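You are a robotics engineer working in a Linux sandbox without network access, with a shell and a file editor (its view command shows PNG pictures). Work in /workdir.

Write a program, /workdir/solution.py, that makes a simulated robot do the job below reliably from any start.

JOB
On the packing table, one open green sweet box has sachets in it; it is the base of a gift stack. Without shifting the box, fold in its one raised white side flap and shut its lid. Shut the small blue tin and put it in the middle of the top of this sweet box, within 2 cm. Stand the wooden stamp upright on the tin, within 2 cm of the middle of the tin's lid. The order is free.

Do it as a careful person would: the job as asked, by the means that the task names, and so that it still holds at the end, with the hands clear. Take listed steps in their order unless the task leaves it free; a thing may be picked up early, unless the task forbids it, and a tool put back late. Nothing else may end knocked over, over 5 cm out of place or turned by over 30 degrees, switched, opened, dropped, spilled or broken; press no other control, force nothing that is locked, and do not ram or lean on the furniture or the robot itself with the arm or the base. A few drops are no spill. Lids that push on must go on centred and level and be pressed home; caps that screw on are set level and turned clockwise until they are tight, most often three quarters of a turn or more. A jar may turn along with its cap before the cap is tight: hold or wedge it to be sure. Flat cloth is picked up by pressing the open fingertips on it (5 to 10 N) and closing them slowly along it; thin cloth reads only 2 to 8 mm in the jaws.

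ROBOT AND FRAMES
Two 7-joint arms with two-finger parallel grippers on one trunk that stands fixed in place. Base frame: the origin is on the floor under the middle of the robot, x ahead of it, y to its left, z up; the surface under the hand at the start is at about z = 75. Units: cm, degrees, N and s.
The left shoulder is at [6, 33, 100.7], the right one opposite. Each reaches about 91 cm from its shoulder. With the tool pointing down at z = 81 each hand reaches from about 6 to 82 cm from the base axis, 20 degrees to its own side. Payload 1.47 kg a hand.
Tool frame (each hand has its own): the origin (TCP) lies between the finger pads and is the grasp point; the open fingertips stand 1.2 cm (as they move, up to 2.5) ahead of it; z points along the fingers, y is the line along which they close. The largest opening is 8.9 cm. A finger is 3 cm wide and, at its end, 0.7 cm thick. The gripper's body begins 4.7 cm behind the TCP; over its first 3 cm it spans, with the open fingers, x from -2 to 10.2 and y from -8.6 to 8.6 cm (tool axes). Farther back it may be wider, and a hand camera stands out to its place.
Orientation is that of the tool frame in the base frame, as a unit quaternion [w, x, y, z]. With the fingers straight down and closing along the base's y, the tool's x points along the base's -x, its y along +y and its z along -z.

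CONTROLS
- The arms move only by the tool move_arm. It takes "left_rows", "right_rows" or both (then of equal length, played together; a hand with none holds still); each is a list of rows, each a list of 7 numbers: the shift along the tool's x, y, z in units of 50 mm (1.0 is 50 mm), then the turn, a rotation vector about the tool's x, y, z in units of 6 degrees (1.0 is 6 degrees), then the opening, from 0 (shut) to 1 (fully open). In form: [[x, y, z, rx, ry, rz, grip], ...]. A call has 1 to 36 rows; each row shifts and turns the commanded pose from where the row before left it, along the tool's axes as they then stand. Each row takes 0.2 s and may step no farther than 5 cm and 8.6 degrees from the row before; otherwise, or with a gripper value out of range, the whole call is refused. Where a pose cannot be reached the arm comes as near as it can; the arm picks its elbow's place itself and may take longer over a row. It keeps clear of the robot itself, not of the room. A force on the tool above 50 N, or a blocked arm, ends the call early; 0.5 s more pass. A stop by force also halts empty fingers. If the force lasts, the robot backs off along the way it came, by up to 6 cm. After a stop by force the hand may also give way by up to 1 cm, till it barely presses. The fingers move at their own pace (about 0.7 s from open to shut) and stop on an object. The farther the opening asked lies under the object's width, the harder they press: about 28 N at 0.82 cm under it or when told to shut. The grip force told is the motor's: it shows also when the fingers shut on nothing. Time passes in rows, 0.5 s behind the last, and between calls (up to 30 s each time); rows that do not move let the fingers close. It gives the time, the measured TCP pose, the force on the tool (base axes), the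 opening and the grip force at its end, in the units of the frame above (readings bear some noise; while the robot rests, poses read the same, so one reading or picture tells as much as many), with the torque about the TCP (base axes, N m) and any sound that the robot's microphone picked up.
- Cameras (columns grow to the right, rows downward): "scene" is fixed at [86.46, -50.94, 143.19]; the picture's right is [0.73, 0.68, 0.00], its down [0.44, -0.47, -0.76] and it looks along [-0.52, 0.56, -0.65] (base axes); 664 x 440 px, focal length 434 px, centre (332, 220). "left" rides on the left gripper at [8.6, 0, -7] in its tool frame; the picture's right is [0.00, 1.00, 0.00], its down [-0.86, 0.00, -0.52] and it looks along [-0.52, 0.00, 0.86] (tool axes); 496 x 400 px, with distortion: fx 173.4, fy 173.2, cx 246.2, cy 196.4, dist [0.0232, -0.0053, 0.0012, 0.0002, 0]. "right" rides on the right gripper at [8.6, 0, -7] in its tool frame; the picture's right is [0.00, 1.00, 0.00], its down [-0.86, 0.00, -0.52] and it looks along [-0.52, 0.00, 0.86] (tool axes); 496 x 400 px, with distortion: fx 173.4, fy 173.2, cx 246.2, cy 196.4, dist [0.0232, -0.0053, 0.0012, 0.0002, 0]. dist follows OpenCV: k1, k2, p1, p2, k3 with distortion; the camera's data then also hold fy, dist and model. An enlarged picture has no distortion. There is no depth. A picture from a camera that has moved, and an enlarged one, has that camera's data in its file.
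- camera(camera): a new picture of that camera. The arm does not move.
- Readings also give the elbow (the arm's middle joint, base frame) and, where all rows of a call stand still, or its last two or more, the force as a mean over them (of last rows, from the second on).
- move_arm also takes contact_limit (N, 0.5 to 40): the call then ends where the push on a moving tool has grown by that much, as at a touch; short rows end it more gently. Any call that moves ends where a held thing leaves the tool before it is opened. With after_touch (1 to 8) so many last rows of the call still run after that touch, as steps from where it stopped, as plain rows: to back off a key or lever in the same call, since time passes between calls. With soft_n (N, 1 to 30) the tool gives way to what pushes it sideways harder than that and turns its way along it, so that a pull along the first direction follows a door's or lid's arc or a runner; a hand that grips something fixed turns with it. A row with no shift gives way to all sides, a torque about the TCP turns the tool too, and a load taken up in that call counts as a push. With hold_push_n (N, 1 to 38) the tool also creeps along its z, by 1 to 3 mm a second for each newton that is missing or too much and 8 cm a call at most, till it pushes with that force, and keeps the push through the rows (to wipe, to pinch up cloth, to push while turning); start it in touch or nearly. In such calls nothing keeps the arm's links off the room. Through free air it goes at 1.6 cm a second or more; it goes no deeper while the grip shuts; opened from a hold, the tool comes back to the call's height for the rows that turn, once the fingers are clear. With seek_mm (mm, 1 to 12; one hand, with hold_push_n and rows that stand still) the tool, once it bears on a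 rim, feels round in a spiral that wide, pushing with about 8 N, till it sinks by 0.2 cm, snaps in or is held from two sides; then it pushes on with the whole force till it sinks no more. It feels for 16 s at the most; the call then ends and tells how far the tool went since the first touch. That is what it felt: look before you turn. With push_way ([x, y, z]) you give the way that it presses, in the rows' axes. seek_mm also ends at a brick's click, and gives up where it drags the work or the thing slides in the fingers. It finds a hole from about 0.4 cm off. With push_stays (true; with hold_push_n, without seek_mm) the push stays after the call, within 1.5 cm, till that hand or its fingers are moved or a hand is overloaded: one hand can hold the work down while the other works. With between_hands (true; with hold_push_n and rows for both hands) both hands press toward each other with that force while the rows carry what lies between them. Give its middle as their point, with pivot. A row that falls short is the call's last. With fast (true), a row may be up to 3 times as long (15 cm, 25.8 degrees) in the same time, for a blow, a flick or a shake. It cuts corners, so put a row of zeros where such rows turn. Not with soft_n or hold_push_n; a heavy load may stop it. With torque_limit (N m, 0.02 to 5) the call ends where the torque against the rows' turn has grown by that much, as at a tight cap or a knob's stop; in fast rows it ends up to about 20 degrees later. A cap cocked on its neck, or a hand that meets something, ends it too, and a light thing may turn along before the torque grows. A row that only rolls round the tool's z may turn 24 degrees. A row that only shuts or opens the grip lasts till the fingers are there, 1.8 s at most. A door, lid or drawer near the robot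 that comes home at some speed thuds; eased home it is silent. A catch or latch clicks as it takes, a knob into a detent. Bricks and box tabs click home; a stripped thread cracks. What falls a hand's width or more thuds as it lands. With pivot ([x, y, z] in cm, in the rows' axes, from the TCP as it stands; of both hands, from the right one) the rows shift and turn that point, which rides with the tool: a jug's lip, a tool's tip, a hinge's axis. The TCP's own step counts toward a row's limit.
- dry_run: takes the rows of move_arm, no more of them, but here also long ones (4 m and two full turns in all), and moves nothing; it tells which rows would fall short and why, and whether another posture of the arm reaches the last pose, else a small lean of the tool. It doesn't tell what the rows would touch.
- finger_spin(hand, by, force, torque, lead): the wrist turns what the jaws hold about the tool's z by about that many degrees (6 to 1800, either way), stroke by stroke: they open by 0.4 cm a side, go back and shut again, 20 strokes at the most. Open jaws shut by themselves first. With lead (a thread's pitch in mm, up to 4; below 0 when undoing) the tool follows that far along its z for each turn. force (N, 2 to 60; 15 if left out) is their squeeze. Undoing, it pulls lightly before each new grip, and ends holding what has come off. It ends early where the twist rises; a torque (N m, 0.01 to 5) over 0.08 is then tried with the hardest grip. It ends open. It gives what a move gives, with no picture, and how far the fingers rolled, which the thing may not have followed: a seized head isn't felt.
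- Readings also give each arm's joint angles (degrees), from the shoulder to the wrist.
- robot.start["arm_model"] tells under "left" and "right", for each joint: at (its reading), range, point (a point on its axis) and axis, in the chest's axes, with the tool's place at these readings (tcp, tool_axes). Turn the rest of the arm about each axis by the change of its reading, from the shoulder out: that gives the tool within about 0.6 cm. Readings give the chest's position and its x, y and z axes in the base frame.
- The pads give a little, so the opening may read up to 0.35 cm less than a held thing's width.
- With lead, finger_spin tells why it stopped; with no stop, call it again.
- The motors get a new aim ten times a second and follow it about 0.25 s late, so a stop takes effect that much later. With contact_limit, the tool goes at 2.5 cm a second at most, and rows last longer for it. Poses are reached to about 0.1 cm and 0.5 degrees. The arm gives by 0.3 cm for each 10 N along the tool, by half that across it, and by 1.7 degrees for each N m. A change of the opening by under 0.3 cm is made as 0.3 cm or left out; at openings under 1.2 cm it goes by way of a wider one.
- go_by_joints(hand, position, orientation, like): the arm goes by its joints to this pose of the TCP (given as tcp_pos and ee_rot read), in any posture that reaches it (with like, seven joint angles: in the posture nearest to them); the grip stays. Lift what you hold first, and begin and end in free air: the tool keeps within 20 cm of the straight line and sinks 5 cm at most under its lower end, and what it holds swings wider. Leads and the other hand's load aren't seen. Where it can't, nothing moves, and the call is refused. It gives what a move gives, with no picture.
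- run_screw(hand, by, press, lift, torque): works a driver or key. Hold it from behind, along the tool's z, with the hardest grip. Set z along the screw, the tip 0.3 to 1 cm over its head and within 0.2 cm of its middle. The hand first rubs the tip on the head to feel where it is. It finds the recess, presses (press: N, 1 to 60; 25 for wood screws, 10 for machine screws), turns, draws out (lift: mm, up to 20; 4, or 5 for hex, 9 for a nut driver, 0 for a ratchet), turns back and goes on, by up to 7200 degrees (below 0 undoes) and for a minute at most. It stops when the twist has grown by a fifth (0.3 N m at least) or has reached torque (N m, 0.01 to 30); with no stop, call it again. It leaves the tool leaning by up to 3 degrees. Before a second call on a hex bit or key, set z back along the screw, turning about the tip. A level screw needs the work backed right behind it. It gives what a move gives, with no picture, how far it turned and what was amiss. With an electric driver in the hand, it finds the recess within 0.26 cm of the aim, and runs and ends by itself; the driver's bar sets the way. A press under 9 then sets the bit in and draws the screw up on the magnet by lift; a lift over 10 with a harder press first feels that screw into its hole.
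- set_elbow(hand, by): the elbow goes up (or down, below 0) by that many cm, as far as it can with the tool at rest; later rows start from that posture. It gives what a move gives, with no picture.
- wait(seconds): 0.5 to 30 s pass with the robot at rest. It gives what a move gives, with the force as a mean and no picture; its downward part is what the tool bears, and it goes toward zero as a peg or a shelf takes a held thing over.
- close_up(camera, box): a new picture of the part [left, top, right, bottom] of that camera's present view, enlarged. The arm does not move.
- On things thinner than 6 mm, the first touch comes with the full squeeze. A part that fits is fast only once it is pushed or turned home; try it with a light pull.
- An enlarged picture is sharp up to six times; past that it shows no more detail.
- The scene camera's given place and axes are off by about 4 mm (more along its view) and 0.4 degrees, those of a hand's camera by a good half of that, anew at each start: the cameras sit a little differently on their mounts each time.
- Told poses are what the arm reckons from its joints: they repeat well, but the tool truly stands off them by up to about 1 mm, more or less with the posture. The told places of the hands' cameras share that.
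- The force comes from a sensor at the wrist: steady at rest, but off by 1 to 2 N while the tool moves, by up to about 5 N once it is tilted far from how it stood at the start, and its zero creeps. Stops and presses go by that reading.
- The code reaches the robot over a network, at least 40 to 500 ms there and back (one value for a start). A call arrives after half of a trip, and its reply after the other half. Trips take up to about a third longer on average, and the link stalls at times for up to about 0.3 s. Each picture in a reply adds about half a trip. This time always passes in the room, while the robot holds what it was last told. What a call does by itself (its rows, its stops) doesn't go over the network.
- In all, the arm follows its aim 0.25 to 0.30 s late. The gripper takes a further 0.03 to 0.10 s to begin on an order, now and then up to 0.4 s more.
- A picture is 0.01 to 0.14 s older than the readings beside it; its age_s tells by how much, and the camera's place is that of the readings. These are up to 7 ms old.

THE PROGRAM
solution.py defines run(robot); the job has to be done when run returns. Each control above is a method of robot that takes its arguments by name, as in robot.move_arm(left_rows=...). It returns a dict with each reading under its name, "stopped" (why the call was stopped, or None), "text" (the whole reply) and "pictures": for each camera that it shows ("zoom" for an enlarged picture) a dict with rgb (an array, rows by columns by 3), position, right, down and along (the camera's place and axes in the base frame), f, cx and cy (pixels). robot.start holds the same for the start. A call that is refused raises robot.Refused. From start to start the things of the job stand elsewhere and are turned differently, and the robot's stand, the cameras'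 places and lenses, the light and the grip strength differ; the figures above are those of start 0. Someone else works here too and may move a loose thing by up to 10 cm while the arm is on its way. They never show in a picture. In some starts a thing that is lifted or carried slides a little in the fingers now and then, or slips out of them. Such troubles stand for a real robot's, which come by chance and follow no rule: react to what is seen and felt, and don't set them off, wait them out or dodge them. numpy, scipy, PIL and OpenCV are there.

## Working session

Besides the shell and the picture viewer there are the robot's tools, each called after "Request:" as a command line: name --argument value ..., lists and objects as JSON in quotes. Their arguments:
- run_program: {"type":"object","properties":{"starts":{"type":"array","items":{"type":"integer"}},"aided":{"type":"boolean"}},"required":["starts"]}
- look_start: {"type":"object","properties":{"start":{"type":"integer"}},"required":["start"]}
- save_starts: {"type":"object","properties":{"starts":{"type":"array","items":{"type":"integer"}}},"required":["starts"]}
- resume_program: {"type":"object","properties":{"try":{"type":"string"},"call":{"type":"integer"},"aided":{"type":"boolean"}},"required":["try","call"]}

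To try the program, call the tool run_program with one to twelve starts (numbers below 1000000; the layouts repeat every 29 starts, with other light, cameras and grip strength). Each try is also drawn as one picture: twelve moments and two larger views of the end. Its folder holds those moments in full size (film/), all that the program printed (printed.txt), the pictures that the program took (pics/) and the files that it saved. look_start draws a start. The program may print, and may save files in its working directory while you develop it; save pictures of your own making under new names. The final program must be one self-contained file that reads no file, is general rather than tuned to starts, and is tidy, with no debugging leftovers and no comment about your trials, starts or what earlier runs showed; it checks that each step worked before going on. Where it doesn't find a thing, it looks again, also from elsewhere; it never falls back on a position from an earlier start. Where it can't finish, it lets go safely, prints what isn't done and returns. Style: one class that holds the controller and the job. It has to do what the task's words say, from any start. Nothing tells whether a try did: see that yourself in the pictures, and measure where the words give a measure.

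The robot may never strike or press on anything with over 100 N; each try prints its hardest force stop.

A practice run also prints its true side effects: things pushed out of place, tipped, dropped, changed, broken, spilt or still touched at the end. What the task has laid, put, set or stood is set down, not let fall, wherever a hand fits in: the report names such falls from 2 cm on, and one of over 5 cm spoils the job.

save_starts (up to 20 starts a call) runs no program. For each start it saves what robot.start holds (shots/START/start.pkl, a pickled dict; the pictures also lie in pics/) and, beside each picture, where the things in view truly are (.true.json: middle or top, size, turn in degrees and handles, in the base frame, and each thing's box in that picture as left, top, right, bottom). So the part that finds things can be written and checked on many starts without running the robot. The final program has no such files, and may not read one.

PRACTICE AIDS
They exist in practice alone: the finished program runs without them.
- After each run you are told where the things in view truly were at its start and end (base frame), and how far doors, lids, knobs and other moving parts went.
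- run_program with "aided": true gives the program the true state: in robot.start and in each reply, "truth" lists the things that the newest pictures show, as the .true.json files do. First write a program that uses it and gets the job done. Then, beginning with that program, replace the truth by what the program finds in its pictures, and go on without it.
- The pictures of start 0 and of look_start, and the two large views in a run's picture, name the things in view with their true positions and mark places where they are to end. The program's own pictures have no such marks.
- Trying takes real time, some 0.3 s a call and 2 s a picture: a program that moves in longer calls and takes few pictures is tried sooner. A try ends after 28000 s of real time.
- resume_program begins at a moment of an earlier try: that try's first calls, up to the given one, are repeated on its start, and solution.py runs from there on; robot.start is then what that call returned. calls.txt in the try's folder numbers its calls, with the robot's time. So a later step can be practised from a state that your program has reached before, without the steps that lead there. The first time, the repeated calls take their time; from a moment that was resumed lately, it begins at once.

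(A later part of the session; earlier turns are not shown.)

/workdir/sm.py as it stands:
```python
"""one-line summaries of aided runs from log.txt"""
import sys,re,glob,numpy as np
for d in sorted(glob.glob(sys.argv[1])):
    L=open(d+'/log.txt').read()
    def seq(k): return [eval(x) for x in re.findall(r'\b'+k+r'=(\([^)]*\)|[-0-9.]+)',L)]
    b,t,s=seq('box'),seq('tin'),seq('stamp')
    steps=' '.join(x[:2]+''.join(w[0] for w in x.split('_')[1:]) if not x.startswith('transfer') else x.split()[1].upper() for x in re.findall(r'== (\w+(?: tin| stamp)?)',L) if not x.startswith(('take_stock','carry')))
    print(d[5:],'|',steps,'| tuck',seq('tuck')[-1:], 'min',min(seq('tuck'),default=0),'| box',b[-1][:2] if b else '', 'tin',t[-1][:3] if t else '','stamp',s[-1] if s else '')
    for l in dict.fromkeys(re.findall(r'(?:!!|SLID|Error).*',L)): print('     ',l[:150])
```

Request:
run_program --starts '[34,35,36,37,38,39,40,42]' --aided true

```text
start 34: the program ran to its end; ended at 237 s after 116 calls; force stops 0; side effects: none; picture: runs/019_start34/film.png
truly, at the start (base frame, cm): right packed box right dust flap middle [53.3, 11.8, 82.2], turned to 29.9 degrees (shut 0.0, open 150.0); right packed box lid middle [53.7, 18.5, 86.5], turned to 66.0 degrees (shut 0.0, open 115.0); ink pad lid middle [47.6, -9.3, 79.3], turned to 49.9 degrees (shut 0.0, open 135.0); ink pad middle [49.0, -9.3, 75.7], turned 92.0 degrees; right packed box top top [53.7, 18.5, 86.6], turned -68.0 degrees; rubber stamp middle [71.7, -33.8, 78.9], turned -88.0 degrees; right packed box tuck flap middle [50.9, 17.4, 91.7], turned to 62.1 degrees (shut 10.0, open 80.0); right packed box left dust flap middle [48.8, 23.0, 81.5], turned to -0.0 degrees (shut 0.0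, open 150.0); sweet sachet middle [51.0, 17.6, 77.8], turned 22.0 degrees; packed sweet box middle [50.7, 17.3, 78.3], turned -68.0 degrees; sweet sachet middle [51.0, 17.6, 77.2], turned 22.0 degrees; sweet sachet middle [51.0, 17.6, 76.6], turned 22.0 degrees; sweet sachet middle [51.0, 17.6, 76.1], turned 22.0 degrees; sweet sachet middle [62.5, 12.2, 75.3], turned 150.0 degrees
truly, at the end (base frame, cm): right packed box right dust flap middle [53.1, 11.7, 81.5], turned to -0.0 degrees (shut 0.0, open 150.0); right packed box lid middle [50.6, 17.1, 81.6], turned to -0.0 degrees (shut 0.0, open 115.0); ink pad lid middle [50.8, 17.1, 83.2], turned to -0.0 degrees (shut 0.0, open 135.0); ink pad middle [50.6, 17.1, 82.4], turned 113.0 degrees; right packed box top top [50.6, 17.1, 81.7], turned -67.0 degrees; rubber stamp middle [50.5, 17.0, 87.3], turned -82.0 degrees; right packed box left dust flap middle [48.5, 22.7, 81.5], turned to -0.0 degrees (shut 0.0, open 150.0); tuck flap middle [50.4, 69.8, 75.0], turned to -0.3 degrees (shut 0.0, open 90.0); tuck flap middle [50.4, 70.1, 75.1], turned to -0.3 degrees (shut 0.0, open 90.0); tuck flap middle [45.2, 74.8, 75.7], turned to -0.0 degrees (shut 0.0, open 90.0); tuck flap middle [46.7, 74.7, 75.3], turned to 0.0 degrees (shut 0.0, open 90.0); right packed box tuck flap middle [45.9, 15.1, 80.7], turned to 9.9 degrees (shut 10.0, open 80.0); tuck flap middle [47.1, 75.4, 75.5], turned to 0.0 degrees (shut 0.0, open 90.0); upper dust flap middle [39.4, 78.1, 75.3], turned to 0.3 degrees (shut 0.0, open 90.0)
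truly, parts that move: right packed box right dust flap turns from 0 (shut) to 150 (open) degrees: 29.9 at the start, -0 to 29.9 on the way, -0 at the end; right packed box lid turns from 0 (shut) to 115 (open) degrees: 66 at the start, -0 to 66 on the way, -0 at the end; ink pad lid turns from 0 (shut) to 135 (open) degrees: 49.9 at the start, -0 to 49.9 on the way, -0 at the end; right packed box tuck flap turns from 10 (shut) to 80 (open) degrees: 62.1 at the start, 0.7 to 74.1 on the way, 9.9 at the end; right packed box left dust flap turns from 0 (shut) to 150 (open) degrees: -0 at the start, -0 to -0 on the way, -0 at the end; tuck flap turns from 0 (shut) to 90 (open) degrees: -0.3 at the start, -0.3 to -0.3 on the way, -0.3 at the end; tuck flap turns from 0 (shut) to 90 (open) degrees: -0.3 at the start, -0.3 to -0.3 on the way, -0.3 at the end; tuck flap turns from 0 (shut) to 90 (open) degrees: -0 at the start, -0 to -0 on the way, -0 at the end
The gift stack is built.

start 35: the program ran to its end; ended at 194 s after 98 calls; force stops 0; side effects: none; picture: runs/019_start35/film.png
truly, at the start (base frame, cm): right packed box right dust flap middle [56.9, 4.8, 82.2], turned to 29.9 degrees (shut 0.0, open 150.0); right packed box lid middle [58.0, 11.5, 86.5], turned to 66.0 degrees (shut 0.0, open 115.0); ink pad lid middle [49.3, -15.7, 79.3], turned to 49.9 degrees (shut 0.0, open 135.0); ink pad middle [50.7, -15.8, 75.7], turned 87.0 degrees; right packed box top top [58.0, 11.5, 86.6], turned -73.0 degrees; rubber stamp middle [68.1, -23.8, 78.9], turned -93.0 degrees; right packed box tuck flap middle [55.1, 10.6, 91.7], turned to 62.1 degrees (shut 10.0, open 80.0); right packed box left dust flap middle [53.5, 16.4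, 81.5], turned to -0.0 degrees (shut 0.0, open 150.0); sweet sachet middle [55.2, 10.8, 77.8], turned 17.0 degrees; packed sweet box middle [54.9, 10.6, 78.3], turned -73.0 degrees; sweet sachet middle [55.2, 10.8, 77.2], turned 17.0 degrees; sweet sachet middle [55.2, 10.8, 76.6], turned 17.0 degrees; sweet sachet middle [55.2, 10.8, 76.1], turned 17.0 degrees
truly, at the end (base frame, cm): right packed box right dust flap middle [56.7, 4.8, 81.5], turned to -0.0 degrees (shut 0.0, open 150.0); right packed box lid middle [54.8, 10.4, 81.6], turned to -0.0 degrees (shut 0.0, open 115.0); ink pad lid middle [54.9, 10.5, 83.2], turned to -0.0 degrees (shut 0.0, open 135.0); ink pad middle [54.8, 10.4, 82.4], turned 107.0 degrees; right packed box top top [54.7, 10.4, 81.7], turned -73.0 degrees; rubber stamp middle [54.2, 10.6, 87.3], turned -88.0 degrees; right packed box tuck flap middle [49.8, 8.9, 80.7], turned to 9.9 degrees (shut 10.0, open 80.0); upper dust flap middle [49.0, 71.6, 75.1], turned to 0.0 degrees (shut 0.0, open 90.0); upper dust flap middle [49.2, 72.1, 75.3], turned to 0.3 degrees (shut 0.0, open 90.0); tuck flap middle [54.7, 68.3, 75.7], turned to -0.0 degrees (shut 0.0, open 90.0); tuck flap middle [59.4, 62.8, 75.0], turned to -0.3 degrees (shut 0.0, open 90.0); tuck flap middle [59.5, 63.2, 75.1], turned to -0.3 degrees (shut 0.0, open 90.0); tuck flap middle [56.2, 68.0, 75.3], turned to 0.0 degrees (shut 0.0, open 90.0); tuck flap middle [56.7, 68.8, 75.5], turned to 0.0 degrees (shut 0.0, open 90.0)
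truly, parts that move: right packed box right dust flap turns from 0 (shut) to 150 (open) degrees: 29.9 at the start, -0 to 29.9 on the way, -0 at the end; right packed box lid turns from 0 (shut) to 115 (open) degrees: 66 at the start, -0 to 66 on the way, -0 at the end; ink pad lid turns from 0 (shut) to 135 (open) degrees: 49.9 at the start, -0 to 49.9 on the way, -0 at the end; right packed box tuck flap turns from 10 (shut) to 80 (open) degrees: 62.1 at the start, 1.6 to 73.5 on the way, 9.9 at the end; right packed box left dust flap turns from 0 (shut) to 150 (open) degrees: -0 at the start, -0 to -0 on the way, -0 at the end; upper dust flap turns from 0 (shut) to 90 (open) degrees: 0 at the start, 0 to 0 on the way, 0 at the end; upper dust flap turns from 0 (shut) to 90 (open) degrees: 0.3 at the start, 0.3 to 0.3 on the way, 0.3 at the end; tuck flap turns from 0 (shut) to 90 (open) degrees: -0 at the start, -0 to -0 on the way, -0 at the end
The gift stack is built.

start 36: the program ran to its end; ended at 217 s after 112 calls; force stops 0; side effects: none; picture: runs/019_start36/film.png
truly, at the start (base frame, cm): right packed box right dust flap middle [60.2, 11.0, 82.2], turned to 29.9 degrees (shut 0.0, open 150.0); right packed box lid middle [61.1, 17.7, 86.5], turned to 66.0 degrees (shut 0.0, open 115.0); ink pad lid middle [52.9, -11.8, 79.3], turned to 49.9 degrees (shut 0.0, open 135.0); ink pad middle [54.3, -11.9, 75.7], turned 88.0 degrees; right packed box top top [61.2, 17.7, 86.6], turned -72.0 degrees; rubber stamp middle [72.3, -26.0, 78.9], turned -92.0 degrees; right packed box tuck flap middle [58.3, 16.8, 91.7], turned to 62.1 degrees (shut 10.0, open 80.0); right packed box left dust flap middle [56.6, 22.5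, 81.5], turned to -0.0 degrees (shut 0.0, open 150.0); sweet sachet middle [58.4, 17.0, 77.8], turned 18.0 degrees; packed sweet box middle [58.1, 16.8, 78.3], turned -72.0 degrees; sweet sachet middle [58.4, 17.0, 77.2], turned 18.0 degrees; sweet sachet middle [58.4, 17.0, 76.6], turned 18.0 degrees; sweet sachet middle [69.5, 10.7, 75.3], turned 146.0 degrees
truly, at the end (base frame, cm): right packed box right dust flap middle [59.9, 11.1, 81.5], turned to -0.0 degrees (shut 0.0, open 150.0); right packed box lid middle [57.8, 16.7, 81.6], turned to -0.0 degrees (shut 0.0, open 115.0); ink pad lid middle [57.6, 16.7, 83.2], turned to -0.0 degrees (shut 0.0, open 135.0); ink pad middle [57.5, 16.7, 82.4], turned 109.0 degrees; right packed box top top [57.8, 16.6, 81.7], turned -72.0 degrees; rubber stamp middle [57.5, 16.8, 87.3], turned -70.0 degrees; right packed box left dust flap middle [56.2, 22.4, 81.5], turned to -0.0 degrees (shut 0.0, open 150.0)
truly, parts that move: right packed box right dust flap turns from 0 (shut) to 150 (open) degrees: 29.9 at the start, -0 to 29.9 on the way, -0 at the end; right packed box lid turns from 0 (shut) to 115 (open) degrees: 66 at the start, -0 to 66 on the way, -0 at the end; ink pad lid turns from 0 (shut) to 135 (open) degrees: 49.9 at the start, -0 to 49.9 on the way, -0 at the end; right packed box tuck flap turns from 10 (shut) to 80 (open) degrees: 62.1 at the start, 2.7 to 72.9 on the way, 9.9 at the end; right packed box left dust flap turns from 0 (shut) to 150 (open) degrees: -0 at the start, -0 to -0 on the way, -0 at the end; check scale tare button slides from 0 (shut) to 2 (open) mm: -0 at the start, -0 to -0 on the way, -0 at the end
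Trouble: the fingers met something on their way to the tin
The gift stack is built.

start 37: the program ran to its end; ended at 206 s after 101 calls; force stops 0; side effects: none; picture: runs/019_start37/film.png
truly, at the start (base frame, cm): right packed box right dust flap middle [59.8, 12.3, 82.2], turned to 29.9 degrees (shut 0.0, open 150.0); right packed box lid middle [60.4, 19.0, 86.5], turned to 66.0 degrees (shut 0.0, open 115.0); ink pad lid middle [53.8, -10.7, 79.3], turned to 49.9 degrees (shut 0.0, open 135.0); ink pad middle [55.2, -10.7, 75.7], turned 91.0 degrees; right packed box top top [60.5, 19.0, 86.6], turned -69.0 degrees; rubber stamp middle [91.8, -24.4, 78.9], turned -89.0 degrees; right packed box tuck flap middle [57.6, 18.0, 91.7], turned to 62.1 degrees (shut 10.0, open 80.0); right packed box left dust flap middle [55.6, 23.6, 81.5], turned to -0.0 degrees (shut 0.0, open 150.0); sweet sachet middle [57.7, 18.1, 77.8], turned 21.0 degrees; packed sweet box middle [57.4, 17.9, 78.3], turned -69.0 degrees; sweet sachet middle [57.7, 18.1, 77.2], turned 21.0 degrees; sweet sachet middle [57.7, 18.1, 76.6], turned 21.0 degrees; sweet sachet middle [69.1, 12.5, 75.3], turned 149.0 degrees; sweet sachet middle [74.1, 24.0, 75.8], turned -50.0 degrees
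truly, at the end (base frame, cm): right packed box right dust flap middle [59.9, 12.5, 81.5], turned to -0.0 degrees (shut 0.0, open 150.0); right packed box lid middle [57.6, 18.0, 81.6], turned to -0.0 degrees (shut 0.0, open 115.0); ink pad lid middle [58.2, 17.7, 83.2], turned to -0.0 degrees (shut 0.0, open 135.0); ink pad middle [58.1, 17.7, 82.4], turned 110.0 degrees; right packed box top top [57.6, 18.0, 81.7], turned -69.0 degrees; rubber stamp middle [58.5, 18.1, 87.3], turned -85.0 degrees; right packed box left dust flap middle [55.8, 23.6, 81.5], turned to -0.0 degrees (shut 0.0, open 150.0)
truly, parts that move: right packed box right dust flap turns from 0 (shut) to 150 (open) degrees: 29.9 at the start, -0 to 29.9 on the way, -0 at the end; right packed box lid turns from 0 (shut) to 115 (open) degrees: 66 at the start, -0 to 66 on the way, -0 at the end; ink pad lid turns from 0 (shut) to 135 (open) degrees: 49.9 at the start, -0 to 49.9 on the way, -0 at the end; right packed box tuck flap turns from 10 (shut) to 80 (open) degrees: 62.1 at the start, 5.3 to 73.3 on the way, 9.9 at the end; right packed box left dust flap turns from 0 (shut) to 150 (open) degrees: -0 at the start, -0 to -0 on the way, -0 at the end; check scale tare button slides from 0 (shut) to 2 (open) mm: -0 at the start, -0 to -0 on the way, -0 at the end
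The gift stack is built.

start 38: the program ran to its end; ended at 228 s after 100 calls; force stops 0; side effects: none; picture: runs/019_start38/film.png
truly, at the start (base frame, cm): right packed box right dust flap middle [52.9, 13.4, 82.2], turned to 29.9 degrees (shut 0.0, open 150.0); right packed box lid middle [53.3, 20.2, 86.5], turned to 66.0 degrees (shut 0.0, open 115.0); ink pad lid middle [47.7, -10.2, 79.3], turned to 49.9 degrees (shut 0.0, open 135.0); ink pad middle [49.1, -10.1, 75.7], turned 93.0 degrees; right packed box top top [53.4, 20.2, 86.6], turned -68.0 degrees; rubber stamp middle [87.6, -5.9, 78.9], turned -87.0 degrees; right packed box tuck flap middle [50.6, 19.1, 91.7], turned to 62.1 degrees (shut 10.0, open 80.0); right packed box left dust flap middle [48.4, 24.6, 81.5], turned to -0.0 degrees (shut 0.0, open 150.0); sweet sachet middle [50.6, 19.2, 77.8], turned 23.0 degrees; packed sweet box middle [50.4, 19.0, 78.3], turned -68.0 degrees; sweet sachet middle [50.6, 19.2, 77.2], turned 23.0 degrees; sweet sachet middle [50.6, 19.2, 76.6], turned 23.0 degrees; sweet sachet middle [50.6, 19.2, 76.1], turned 23.0 degrees
truly, at the end (base frame, cm): right packed box right dust flap middle [53.0, 13.6, 81.5], turned to -0.0 degrees (shut 0.0, open 150.0); right packed box lid middle [50.5, 19.0, 81.6], turned to -0.0 degrees (shut 0.0, open 115.0); ink pad lid middle [51.1, 18.8, 83.2], turned to -0.0 degrees (shut 0.0, open 135.0); ink pad middle [51.0, 18.7, 82.4], turned 114.0 degrees; right packed box top top [50.5, 19.0, 81.7], turned -67.0 degrees; rubber stamp middle [51.4, 19.2, 87.3], turned -80.0 degrees; right packed box left dust flap middle [48.4, 24.6, 81.5], turned to -0.0 degrees (shut 0.0, open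 150.0); right packed box tuck flap middle [45.8, 17.0, 80.7], turned to 9.9 degrees (shut 10.0, open 80.0); tuck flap middle [50.0, 71.4, 75.0], turned to -0.3 degrees (shut 0.0, open 90.0); tuck flap middle [50.0, 71.8, 75.1], turned to -0.3 degrees (shut 0.0, open 90.0); tuck flap middle [44.8, 76.4, 75.7], turned to -0.0 degrees (shut 0.0, open 90.0); tuck flap middle [46.3, 76.3, 75.3], turned to 0.0 degrees (shut 0.0, open 90.0); sweet sachet middle [50.7, 19.2, 77.8], turned 23.0 degrees
truly, parts that move: right packed box right dust flap turns from 0 (shut) to 150 (open) degrees: 29.9 at the start, -0 to 29.9 on the way, -0 at the end; right packed box lid turns from 0 (shut) to 115 (open) degrees: 66 at the start, -0 to 66 on the way, -0 at the end; ink pad lid turns from 0 (shut) to 135 (open) degrees: 49.9 at the start, -0 to 49.9 on the way, -0 at the end; right packed box tuck flap turns from 10 (shut) to 80 (open) degrees: 62.1 at the start, 0.2 to 76.8 on the way, 9.9 at the end; right packed box left dust flap turns from 0 (shut) to 150 (open) degrees: -0 at the start, -0 to -0 on the way, -0 at the end; tuck flap turns from 0 (shut) to 90 (open) degrees: -0.3 at the start, -0.3 to -0.3 on the way, -0.3 at the end; tuck flap turns from 0 (shut) to 90 (open) degrees: -0.3 at the start, -0.3 to -0.3 on the way, -0.3 at the end; tuck flap turns from 0 (shut) to 90 (open) degrees: -0 at the start, -0 to -0 on the way, -0 at the end
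The gift stack is built.

start 39: the program ran to its end; ended at 187 s after 99 calls; force stops 0; side effects: none; picture: runs/019_start39/film.png
truly, at the start (base frame, cm): right packed box right dust flap middle [51.5, 11.7, 82.2], turned to 29.9 degrees (shut 0.0, open 150.0); right packed box lid middle [52.1, 18.5, 86.5], turned to 66.0 degrees (shut 0.0, open 115.0); ink pad lid middle [45.5, -7.9, 79.3], turned to 49.9 degrees (shut 0.0, open 135.0); ink pad middle [46.9, -7.9, 75.7], turned 92.0 degrees; right packed box top top [52.1, 18.5, 86.6], turned -69.0 degrees; rubber stamp middle [79.5, -19.5, 78.9], turned -88.0 degrees; right packed box tuck flap middle [49.3, 17.4, 91.7], turned to 62.1 degrees (shut 10.0, open 80.0); right packed box left dust flap middle [47.2, 22.9, 81.5], turned to -0.0 degrees (shut 0.0, open 150.0); sweet sachet middle [49.3, 17.5, 77.8], turned 22.0 degrees; packed sweet box middle [49.1, 17.3, 78.3], turned -69.0 degrees; sweet sachet middle [49.3, 17.5, 77.2], turned 22.0 degrees; sweet sachet middle [49.3, 17.5, 76.6], turned 22.0 degrees; sweet sachet middle [49.3, 17.5, 76.1], turned 22.0 degrees; sweet sachet middle [60.8, 12.0, 75.3], turned 149.0 degrees; sweet sachet middle [65.7, 23.5, 75.8], turned -49.0 degrees; sweet sachet middle [67.7, 19.3, 76.1], turned -40.0 degrees
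truly, at the end (base frame, cm): right packed box right dust flap middle [51.1, 11.6, 81.5], turned to -0.0 degrees (shut 0.0, open 150.0); right packed box lid middle [48.7, 17.1, 81.6], turned to -0.0 degrees (shut 0.0, open 115.0); ink pad lid middle [48.4, 17.5, 83.2], turned to -0.0 degrees (shut 0.0, open 135.0); ink pad middle [48.3, 17.4, 82.4], turned 111.0 degrees; right packed box top top [48.7, 17.1, 81.7], turned -69.0 degrees; rubber stamp middle [48.1, 17.0, 87.3], turned -84.0 degrees; right packed box left dust flap middle [46.8, 22.7, 81.5], turned to -0.0 degrees (shut 0.0, open 150.0); tuck flap middle [49.5, 69.7, 75.0], turned to -0.3 degrees (shut 0.0, open 90.0); tuck flap middle [49.6, 70.1, 75.1], turned to -0.3 degrees (shut 0.0, open 90.0); tuck flap middle [44.4, 74.8, 75.7], turned to -0.0 degrees (shut 0.0, open 90.0); right packed box tuck flap middle [43.9, 15.2, 80.7], turned to 9.9 degrees (shut 10.0, open 80.0); tuck flap middle [45.9, 74.7, 75.3], turned to 0.0 degrees (shut 0.0, open 90.0); upper dust flap middle [38.6, 78.2, 75.3], turned to 0.3 degrees (shut 0.0, open 90.0)
truly, parts that move: right packed box right dust flap turns from 0 (shut) to 150 (open) degrees: 29.9 at the start, -0 to 29.9 on the way, -0 at the end; right packed box lid turns from 0 (shut) to 115 (open) degrees: 66 at the start, -0 to 66 on the way, -0 at the end; ink pad lid turns from 0 (shut) to 135 (open) degrees: 49.9 at the start, -0 to 49.9 on the way, -0 at the end; right packed box tuck flap turns from 10 (shut) to 80 (open) degrees: 62.1 at the start, 2.1 to 72.4 on the way, 9.9 at the end; right packed box left dust flap turns from 0 (shut) to 150 (open) degrees: -0 at the start, -0 to -0 on the way, -0 at the end; tuck flap turns from 0 (shut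) to 90 (open) degrees: -0.3 at the start, -0.3 to -0.3 on the way, -0.3 at the end; tuck flap turns from 0 (shut) to 90 (open) degrees: -0.3 at the start, -0.3 to -0.3 on the way, -0.3 at the end; tuck flap turns from 0 (shut) to 90 (open) degrees: -0 at the start, -0 to -0 on the way, -0 at the end
The gift stack is built.

start 40: the program ran to its end; ended at 273 s after 123 calls; force stops 0; side effects: none; picture: runs/019_start40/film.png
truly, at the start (base frame, cm): right packed box right dust flap middle [59.1, 10.8, 82.2], turned to 29.9 degrees (shut 0.0, open 150.0); right packed box lid middle [60.1, 17.5, 86.5], turned to 66.0 degrees (shut 0.0, open 115.0); ink pad lid middle [51.9, -7.7, 79.3], turned to 49.9 degrees (shut 0.0, open 135.0); ink pad middle [53.3, -7.7, 75.7], turned 88.0 degrees; right packed box top top [60.1, 17.5, 86.6], turned -73.0 degrees; rubber stamp middle [73.6, -17.2, 78.9], turned -92.0 degrees; right packed box tuck flap middle [57.2, 16.6, 91.7], turned to 62.1 degrees (shut 10.0, open 80.0); right packed box left dust flap middle [55.5, 22.3, 81.5], turned to -0.0 degrees (shut 0.0, open 150.0); sweet sachet middle [57.3, 16.8, 77.8], turned 18.0 degrees; packed sweet box middle [57.0, 16.6, 78.3], turned -73.0 degrees; sweet sachet middle [57.3, 16.8, 77.2], turned 18.0 degrees; sweet sachet middle [57.3, 16.8, 76.6], turned 18.0 degrees; sweet sachet middle [57.3, 16.8, 76.1], turned 18.0 degrees; sweet sachet middle [68.4, 10.5, 75.3], turned 146.0 degrees
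truly, at the end (base frame, cm): right packed box right dust flap middle [58.3, 10.7, 81.5], turned to -0.0 degrees (shut 0.0, open 150.0); right packed box lid middle [56.2, 16.2, 81.6], turned to -0.0 degrees (shut 0.0, open 115.0); ink pad lid middle [56.0, 16.2, 83.2], turned to -0.0 degrees (shut 0.0, open 135.0); ink pad middle [55.8, 16.1, 82.4], turned 109.0 degrees; right packed box top top [56.2, 16.2, 81.7], turned -72.0 degrees; rubber stamp middle [56.1, 16.6, 87.3], turned -88.0 degrees; right packed box left dust flap middle [54.6, 22.0, 81.5], turned to -0.0 degrees (shut 0.0, open 150.0)
truly, parts that move: right packed box right dust flap turns from 0 (shut) to 150 (open) degrees: 29.9 at the start, -0 to 29.9 on the way, -0 at the end; right packed box lid turns from 0 (shut) to 115 (open) degrees: 66 at the start, -0 to 66 on the way, -0 at the end; ink pad lid turns from 0 (shut) to 135 (open) degrees: 49.9 at the start, -0 to 49.9 on the way, -0 at the end; right packed box tuck flap turns from 10 (shut) to 80 (open) degrees: 62.1 at the start, 1.8 to 76.2 on the way, 9.9 at the end; right packed box left dust flap turns from 0 (shut) to 150 (open) degrees: -0 at the start, -0 to -0 on the way, -0 at the end; check scale tare button slides from 0 (shut) to 2 (open) mm: -0 at the start, -0 to -0 on the way, -0 at the end
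The gift stack is built.

start 42: the program ran to its end; ended at 243 s after 113 calls; force stops 0; side effects: none; picture: runs/019_start42/film.png
truly, at the start (base frame, cm): right packed box right dust flap middle [60.5, 8.0, 82.2], turned to 29.9 degrees (shut 0.0, open 150.0); right packed box lid middle [61.9, 14.6, 86.5], turned to 66.0 degrees (shut 0.0, open 115.0); ink pad lid middle [51.0, -11.5, 79.3], turned to 49.9 degrees (shut 0.0, open 135.0); ink pad middle [52.3, -11.7, 75.7], turned 84.0 degrees; right packed box top top [61.9, 14.6, 86.6], turned -76.0 degrees; rubber stamp middle [66.1, -13.4, 78.9], turned -96.0 degrees; right packed box tuck flap middle [59.0, 13.9, 91.7], turned to 62.1 degrees (shut 10.0, open 80.0); right packed box left dust flap middle [57.6, 19.7, 81.5], turned to -0.0 degrees (shut 0.0, open 150.0); sweet sachet middle [59.1, 14.0, 77.8], turned 14.0 degrees; packed sweet box middle [58.8, 13.8, 78.3], turned -76.0 degrees; sweet sachet middle [59.1, 14.0, 77.2], turned 14.0 degrees; sweet sachet middle [59.1, 14.0, 76.6], turned 14.0 degrees; sweet sachet middle [69.7, 7.1, 75.3], turned 142.0 degrees; sweet sachet middle [76.0, 17.9, 75.8], turned -57.0 degrees
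truly, at the end (base frame, cm): right packed box right dust flap middle [60.5, 8.0, 81.5], turned to -0.0 degrees (shut 0.0, open 150.0); right packed box lid middle [58.9, 13.8, 81.6], turned to -0.0 degrees (shut 0.0, open 115.0); ink pad lid middle [59.0, 13.6, 83.2], turned to -0.0 degrees (shut 0.0, open 135.0); ink pad middle [58.8, 13.6, 82.4], turned 104.0 degrees; right packed box top top [58.8, 13.7, 81.7], turned -76.0 degrees; rubber stamp middle [59.1, 13.3, 87.3], turned -90.0 degrees; right packed box tuck flap middle [53.8, 12.5, 80.7], turned to 9.9 degrees (shut 10.0, open 80.0)
truly, parts that move: right packed box right dust flap turns from 0 (shut) to 150 (open) degrees: 29.9 at the start, -0 to 29.9 on the way, -0 at the end; right packed box lid turns from 0 (shut) to 115 (open) degrees: 66 at the start, -0 to 66 on the way, -0 at the end; ink pad lid turns from 0 (shut) to 135 (open) degrees: 49.9 at the start, -0 to 49.9 on the way, -0 at the end; right packed box tuck flap turns from 10 (shut) to 80 (open) degrees: 62.1 at the start, 4 to 74 on the way, 9.9 at the end; right packed box left dust flap turns from 0 (shut) to 150 (open) degrees: -0 at the start, -0 to -0 on the way, -0 at the end; check scale tare button slides from 0 (shut) to 2 (open) mm: -0 at the start, -0 to -0 on the way, -0 at the end
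Trouble: the load slipped out of the left hand
The gift stack is built.
```

```bash
cd /workdir && python3 sm.py 'runs/019*'
```

```text
019_start34 | seb fof lol tut lol tut lol sht TIN STAMP | tuck [9.9] min 0.7 | box (50.6, 17.1) tin (50.6, 17.1, 82.4) stamp (50.5, 17.0, 87.3, -82.0, 0)
019_start35 | seb fof lol tut lol sht TIN STAMP | tuck [9.9] min 1.6 | box (54.7, 10.4) tin (54.8, 10.4, 82.4) stamp (54.2, 10.6, 87.3, -88.0, 0)
      SLID [ 0.37 -0.2  -0.74] [-0.  2.  0.]
019_start36 | seb fof lol tut lol sht TIN leg TIN STAMP | tuck [9.9] min 2.7 | box (57.8, 16.6) tin (57.5, 16.7, 82.4) stamp (57.5, 16.8, 87.3, -70.0, 0)
      !!  the fingers met something on their way to the tin
      SLID [ 0.56 -0.02 -0.11] [ 0. -9.  0.]
019_start37 | seb fof lol tut lol sht TIN STAMP | tuck [9.9] min 5.3 | box (57.6, 18.0) tin (58.1, 17.7, 82.4) stamp (58.5, 18.1, 87.3, -85.0, 0)
019_start38 | seb fof lol tut lol sht TIN STAMP | tuck [9.9] min 0.2 | box (50.5, 19.0) tin (51.0, 18.7, 82.4) stamp (51.4, 19.2, 87.3, -80.0, 0)
019_start39 | seb fof lol tut lol sht TIN STAMP | tuck [9.9] min 2.1 | box (48.7, 17.1) tin (48.3, 17.4, 82.4) stamp (48.1, 17.0, 87.3, -84.0, 0)
019_start40 | seb fof lol lol tut lol tut lol sht TIN STAMP | tuck [9.9] min 1.8 | box (56.2, 16.2) tin (55.8, 16.1, 82.4) stamp (56.1, 16.6, 87.3, -88.0, 0)
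019_start42 | seb fof lol tut lol sht TIN leg TIN STAMP | tuck [9.9] min 4.0 | box (58.8, 13.7) tin (58.8, 13.6, 82.4) stamp (59.1, 13.3, 87.3, -90.0, 0)
      !!  the load slipped out of the left hand
      SLID [ 0.14 -0.33 -0.06] [-4.  1.  1.]
```

```bash
cd /workdir && ls && wc -l main.py && sed -n 1,330p main.py
```

```text
a1.py
base.py
cam.py
dev.py
e1.py
e2.py
e3.py
e4.py
e5.py
e6.py
ed.py
edit1.py
job_box.py
job_t.py
kin.py
lay.py
lg.sh
main.py
main_v1.py
mont.py
pics
rect.py
runs
see.py
shots
shots.py
sm.py
solution.py
start0
summ.py
tbox.py
tbox2.py
tspot.py
tthing.py
ttongue.py
v
934 main.py
"""Builds a gift stack: shuts the sweet box and the tin, then stacks tin and stamp on the box.

Poses are 4 x 4 matrices in the base frame; lengths are in cm and angles in degrees. The frame of
each thing lies in the middle of its underside, with z up. The box's x points from its front to
its hinge, the tin's x from its hinge to its catch, and the stamp's x away from its label.
"""
from contextlib import suppress

import cv2
import numpy as np
from numpy.linalg import inv, norm
from scipy.ndimage import map_coordinates, maximum_filter1d
from scipy.optimize import least_squares, minimize
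from scipy.spatial.transform import Rotation


def shift(x=0.0, y=0.0, z=0.0):
    pose = np.eye(4)
    pose[:3, 3] = x, y, z
    return pose


def turn(x=0.0, y=0.0, z=0.0):
    """A rotation, given as a rotation vector."""
    pose = np.eye(4)
    pose[:3, :3] = cv2.Rodrigues(np.radians(np.array([x, y, z], float)))[0]
    return pose


def down(yaw=0.0, pitch=0.0, lean=0.0):
    """A tool that points down; at yaw 0, pitch swings its fingers ahead and lean to the right."""
    return turn(z=yaw) @ turn(x=-lean) @ turn(y=180 - pitch)


def placed(pose, points):
    return np.asarray(points, float) @ pose[:3, :3].T + pose[:3, 3]


def swing(start, end):
    """The rotation vector from one pose to another, in the axes of the first."""
    return Rotation.from_matrix(start[:3, :3].T @ end[:3, :3]).as_rotvec(degrees=True)


def distance(start, end):
    return norm(end[:3, 3] - start[:3, 3])


def heading(vector):
    return np.degrees(np.arctan2(vector[1], vector[0]))


def tilt(pose):
    return np.degrees(np.arccos(np.clip(pose[2, 2], -1, 1)))


def glide(start, end, step, step_angle):
    """Evenly spaced poses from start to end, both included."""
    rotation = swing(start, end)
    count = int(np.ceil(max(distance(start, end) / step, norm(rotation) / step_angle, 1) - 1e-6))
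    way = end[:3, 3] - start[:3, 3]
    return [shift(*(t * way)) @ start @ turn(*(t * rotation)) for t in np.linspace(0, 1, count + 1)]


def block(low, high, spacing=np.inf):
    """Points that fill a cuboid; without a spacing, its corners."""
    axes = [np.linspace(a, b, 2 + int(abs(b - a) / spacing)) for a, b in zip(low, high)]
    return np.stack(np.meshgrid(*axes), -1).reshape(-1, 3)


def lathe(*rings):
    """Points on rings (height, radius) round the z axis."""
    angles = np.linspace(0, 2 * np.pi, 14, endpoint=False)
    return np.array([[r * np.cos(a), r * np.sin(a), z] for z, r in rings for a in angles])


def outside(corners, points):
    """How far each 2D point lies outside the convex hull of the corners; negative inside it."""
    hull = corners[cv2.convexHull(corners.astype(np.float32), returnPoints=False)[:, 0]]
    normal = (np.roll(hull, -1, 0) - hull)[:, ::-1] * [1, -1]
    normal /= norm(normal, axis=1, keepdims=True) + 1e-9
    return (normal @ points.T - (hull * normal).sum(1)[:, None]).max(0)


class GiftStack:
    """The controller and the job. A step that goes wrong raises RuntimeError and is tried anew."""

    TABLE = 75.0
    SIDE = {'left': 1, 'right': -1}
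    SHOULDER = np.array([6.0, 33.0, 100.7])
    HAND_CAMERA = np.array([[0, -0.855, -0.518, 8.6], [1, 0, 0, 0], [0, -0.518, 0.855, -7], [0, 0, 0, 1]])
    OPEN = 8.9

    BOX_RIM = 6.6
    BOX_TOP = 6.7
    BOX_HINGE = shift(5.38, 0, BOX_TOP)
    TIN_TOP = 1.68
    TIN_HINGE = shift(-3.6, 0, 1.3)
    TIN_PARTS = [block((-3.55, -5.45, 0), (3.55, 5.45, 1.3)), block((0, -5.55, 0), (7.2, 5.55, 0.38))]
    STAMP_KNOB = (0, 0, 6.4)
    STAMP_PARTS = [block((-1.45, -2.93, 0.3), (1.45, 2.93, 1.9)), lathe((1.9, 0.78), (3.55, 0.59)),
                   lathe((3.55, 0.59), (5.1, 0.77)), lathe((5.1, 0.77), (6.4, 1.47), (7.5, 1.27), (7.8, 0.3))]
    MIDDLE = {'tin': (0, 0, 1.0), 'stamp': (0, 0, 3.3)}
    RADIUS = {'tin': 8.5, 'stamp': 6.0}
    GRASP_WIDTH = {'tin': 7.2, 'stamp': 2.9}

    def __init__(self, robot):
        self.robot = robot
        self.state = robot.start
        self.grip = {hand: 1.0 for hand in self.SIDE}
        self.seen = {}
        self.first_seen = {}
        self.failed_holds = []
        self.held = None
        self.clicks = 0
        self.box_shut = False
        self.tongue_in = False
        self.tin_shut = False
        self.tin_hemmed_in = False

    # ------------------------------------------------------------------ moving

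    def pose(self, hand):
        w, x, y, z = self.state[hand + '_ee_rot']
        pose = shift(*self.state[hand + '_tcp_pos'])
        pose[:3, :3] = Rotation.from_quat([x, y, z, w]).as_matrix()
        return pose

    def rows(self, hand, poses, step, step_angle):
        rows, last = [], self.pose(hand)
        for goal in poses:
            for pose in glide(last, goal, step, step_angle)[1:]:
                way = placed(inv(last), pose[:3, 3])
                rows.append([*map(float, way / 5), *map(float, swing(last, pose) / 6), self.grip[hand]])
                last = pose
        return rows

    def reaches(self, hand, poses):
        rows = self.rows(hand, poses, 100, 90)
        try:
            return 'would fall short' not in self.robot.dry_run(**{hand + '_rows': rows})['text']
        except self.robot.Refused:
            return False

    def move(self, hand, *poses, step=3.5, touch=None):
        """Moves through the poses. With touch (N), it stops at a contact and tells whether it did."""
        rows = self.rows(hand, poses, step, 7)
        options = {'contact_limit': touch} if touch else {}
        for first in range(0, len(rows), 36):
            self.state = self.robot.move_arm(**{hand + '_rows': rows[first:first + 36]}, **options)
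            stopped, text = self.state['stopped'], self.state['text']
            self.clicks += 'click' in text.partition('heard:')[2]
            if stopped and 'left the tool' in stopped:
                if not self.held:
                    return self.move(hand, poses[-1], step=step, touch=touch)
                self.held = None
                raise RuntimeError(f'the load slipped out of the {hand} hand')
            if stopped and touch:
                return True
            if stopped or 'out of reach' in text:
                raise RuntimeError(f'the {hand} hand did not arrive ({stopped or "out of reach"})')
        return False

    def width(self, hand):
        return self.state[hand + '_gripper_width']

    def fingers(self, hand, opening):
        self.grip[hand] = opening
        self.move(hand, self.pose(hand))

    @staticmethod
    def tip_length(width):
        return np.interp(width, [0, 2.2, 4.4, 5.3, 7.1, 8.9], [2.43, 2.54, 2.38, 2.26, 1.86, 1.22])

    def fingertip(self, frame, point, attitude, corner, width=0.0):
        """The tool pose that puts a corner (x, y) of the fingertips at a point of a frame."""
        return frame @ shift(*point) @ attitude @ shift(-corner[0], -corner[1], -self.tip_length(width))

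    # ------------------------------------------------------------------ keeping clear

    def hand_shape(self, width):
        """Points of the fingers and points of the rest of the hand, in the tool frame."""
        half, tip = width / 2, self.tip_length(width)
        fingers = np.vstack([block((-1.5, half, -1.5), (1.5, half + 1, tip), 1.6),
                             block((-1.5, half, -4.7), (1.5, half + 3, -1.5), 1.6)])
        body = [((-2, -half - 4.2, -8), (2, half + 4.2, -4.7)), ((2, -2.3, -9.5), (10.4, 2.3, -4.7)),
                ((-7, -4, -13), (-3, 4, -8)), ((-4, -6, -17), (4, 6, -8)), ((-5, -5, -28), (5, 5, -17))]
        return np.vstack([fingers, fingers * [1, -1, 1]]), np.vstack([block(*part, 2.4) for part in body])

    def parts(self, thing, pose, lid=0.0):
        """The corner points of a thing's convex parts."""
        if thing == 'box':
            cover = block((-12.3, -7.2, -1.2 if lid > 20 else 0), (0, 7.2, 0))
            body = placed(pose, block((-5.4, -7.2, 0), (5.4, 7.2, self.BOX_TOP)))
            return [body] + [placed(pose @ self.BOX_HINGE @ turn(y=lid), cover)] * int(lid > 5)
        if thing == 'tin':
            return [placed(pose, self.TIN_PARTS[0]), placed(pose @ self.TIN_HINGE @ turn(y=-lid), self.TIN_PARTS[1])]
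        return [placed(pose, part) for part in self.STAMP_PARTS]

    def headroom(self, points, margin, ignore=None, floor=TABLE):
        """The least height of the points over the floor and over the things within a margin of them."""
        room = points[:, 2].min() - floor
        for thing, seen in self.seen.items():
            if thing != ignore:
                for part in self.parts(thing, seen['pose'], seen['lid']):
                    heights = points[outside(part[:, :2], points[:, :2]) < margin, 2]
                    room = min(room, heights.min(initial=np.inf) - part[:, 2].max())
        return room

    def hand_fits(self, pose, width, ignore=None):
        fingers, body = (placed(pose, points) for points in self.hand_shape(width))
        return (self.headroom(fingers, 0.6, ignore) > 0.05
                and self.headroom(body, 0.8, ignore, self.TABLE + 1.5) > 0.4)

    def route(self, hand, goal):
        """Waypoints for the empty hand to a goal, as high as it takes to clear the things."""
        shape = np.vstack(self.hand_shape(self.OPEN))
        for level in (0, 92, 97, 102, 107):
            start, end = (shift(z=max(0, level - pose[2, 3])) @ pose for pose in (self.pose(hand), goal))
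            if all(self.headroom(placed(pose, shape), 2.5) > 2 for pose in glide(start, end, 4, 15)):
                break
        return [start, end, goal]

    def travel(self, hand, goal):
        if distance(self.pose(hand), goal) > 0.5 or norm(swing(self.pose(hand), goal)) > 2:
            self.move(hand, *self.route(hand, goal))

    def lookout(self, hand, ahead=40, aside=20, height=33):
        self.grip[hand] = 1.0
        self.travel(hand, shift(ahead, aside * self.SIDE[hand], self.TABLE + height) @ down(0, 20))

    def make_way_for(self, hand):
        other = 'left' if hand == 'right' else 'right'
        side = self.SIDE[other]
        self.travel(other, shift(34, 48 * side, self.TABLE + 33) @ down(35 * side, 10))

    def strain(self, hand, pose):
        """How awkward a pose is for an arm: far out, close in, or near the end of the wrist's roll."""
        side = self.SIDE[hand]
        arm = placed(pose, (0, 0, -24.7)) - self.SHOULDER * [1, side, 1]
        bearing = heading(pose[:3, 3] - self.SHOULDER * [1, side, 1])
        roll = (side * (heading(pose[:3, 1]) - 90 - bearing) + 15) % 360 - 15
        return (max(0, norm(arm) - 62) ** 2 / 10 + max(0, 38 - norm(arm)) / 2
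                + max(0, 15 - roll) / 6 + max(0, roll - 130) / 30)

    # ------------------------------------------------------------------ pictures

    @staticmethod
    def view_of(picture):
        """A picture made ready for measuring: undistorted, smoothed and with neutral greys."""
        f, rgb = picture['f'], np.ascontiguousarray(picture['rgb'])
        lens = np.array([[f, 0, picture['cx'] - 0.5], [0, picture.get('fy', f), picture['cy'] - 0.5], [0, 0, 1]])
        if picture.get('dist') is not None:
            rgb = cv2.undistort(rgb, lens, np.array(picture['dist'], float))
        rgb = cv2.GaussianBlur(rgb.astype(np.float32), (0, 0), 0.8)
        light = rgb.sum(2)
        rgb *= 160 / np.median(rgb[light >= np.median(light)], axis=0).clip(1)
        axes = np.array([picture[axis] for axis in ('right', 'down', 'along')], float)
        return {'rgb': rgb, 'eye': np.array(picture['position'], float), 'matrix': lens @ axes, 'f': f}

    @staticmethod
    def project(view, points):
        uvw = (points - view['eye']) @ view['matrix'].T
        return uvw[..., :2] / np.maximum(uvw[..., 2:], 0.5)

    @staticmethod
    def on_level(view, pixel, height):
        ray = inv(view['matrix']) @ [*pixel, 1]
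        return view['eye'] + ray * (height - view['eye'][2]) / min(ray[2], -1e-3)

    def camera_pose(self, camera):
        if camera in self.SIDE:
            return self.pose(camera) @ self.HAND_CAMERA
        picture, pose = self.robot.start['pictures'][camera], np.eye(4)
        pose[:3] = np.transpose([picture[key] for key in ('right', 'down', 'along', 'position')])
        return pose

    def wide_view(self, camera):
        return self.view_of(self.robot.camera(camera=camera)['pictures'][camera])

    def close_view(self, camera, place, radius):
        """An enlarged view of the space round a place, or None if the camera doesn't face it."""
        lens = self.robot.start['pictures'][camera]
        size = np.array(lens['rgb'].shape[1::-1])
        local = placed(inv(self.camera_pose(camera)), place)
        centre = np.array([lens['cx'], lens['cy']]) + lens['f'] * local[:2] / max(local[2], 1e-3)
        if np.any(centre < 15) or np.any(centre > size - 15):
            return None
        half = size * np.clip(lens['f'] * radius * norm(local) / local[2] ** 2 / size[1], 1 / 12, 1 / 2)
        centre = np.clip(centre, half, size - half)
        box = [int(round(edge)) for edge in (*(centre - half), *(centre + half))]
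        return self.view_of(self.robot.close_up(camera=camera, box=box)['pictures']['zoom'])

    # ------------------------------------------------------------------ seeing the box

    def box_edges(self, flap, lid, gaps=(0.1, 0.25, 0.55)):
        """Pairs of points astride the box's edges; the first is lighter (kind 0) or greener (kind 1)."""
        cover = self.BOX_HINGE @ turn(y=lid)
        if lid > 40:
            tuck = cover @ shift(-11.97, 0, -1.11) @ turn(y=-lid)
            edges = [(shift(z=self.BOX_RIM), (-5.3, -6.5), (-5.3, 6.5), (1, 0), 0),
                     (tuck, (0, -5.5), (0, 5.5), (-1, 0), 0)]
            for side, angle in ((-1, flap), (1, 0)):
                crease = shift(0, 7.15 * side, self.BOX_RIM) @ turn(x=-side * angle)
                edges += [(crease, (-3.7, -2.6 * side), (3.5, -2.6 * side), (0, -side), 0),
                          (crease, (-4.4, -0.3 * side), (-4.05, -2.2 * side), (-1, 0), 0),
                          (cover, (-1, 7.15 * side), (-9, 7.15 * side), (0, -side), 0)]
        else:
            edges = [(cover, (-2.05, -7), (-2.05, 7), (1, 0), 0), (cover, (0, -7), (0, 7), (1, 0), 1),
                     (cover, (-10.55, 0), (-10.55, 6.5), (-1, 0), 1)]
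            for side in (-1, 1):
                edges += [(cover, (-0.2, 7.15 * side), (-1.8, 7.15 * side), (0, side), 1),
                          (cover, (-2.6, 7.15 * side), (-10.2, 7.15 * side), (0, side), 1)]
        firsts, seconds, kinds = [], [], []
        for frame, start, end, across, kind in edges:
            line = np.linspace((*start, 0), (*end, 0), 4 + int(norm(np.subtract(end, start))))
            for gap in gaps:
                firsts.append(placed(frame, line - gap * np.array([*across, 0])))
                seconds.append(placed(frame, line + gap * np.array([*across, 0])))
                kinds += [kind] * len(line)
        return np.vstack(firsts), np.vstack(seconds), np.array(kinds)

    def fit_box(self, view, around, span, yaws, flap, lid):
        """The box within a span of a place whose edges best match the view."""
        logs = np.log(view['rgb'] + 10)
        maps = np.array([logs.mean(2) / 0.5, (logs[..., 1] - logs[..., 0]) / 0.12])
        if self.box_shut:
            covered = np.maximum(self.colour_map(view, 'tin'), self.colour_map(view, 'stamp'))
            maps[:, cv2.dilate(covered, np.ones((5, 5))) > 0.9] = np.nan

        def match(places, yaw, edges):
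```

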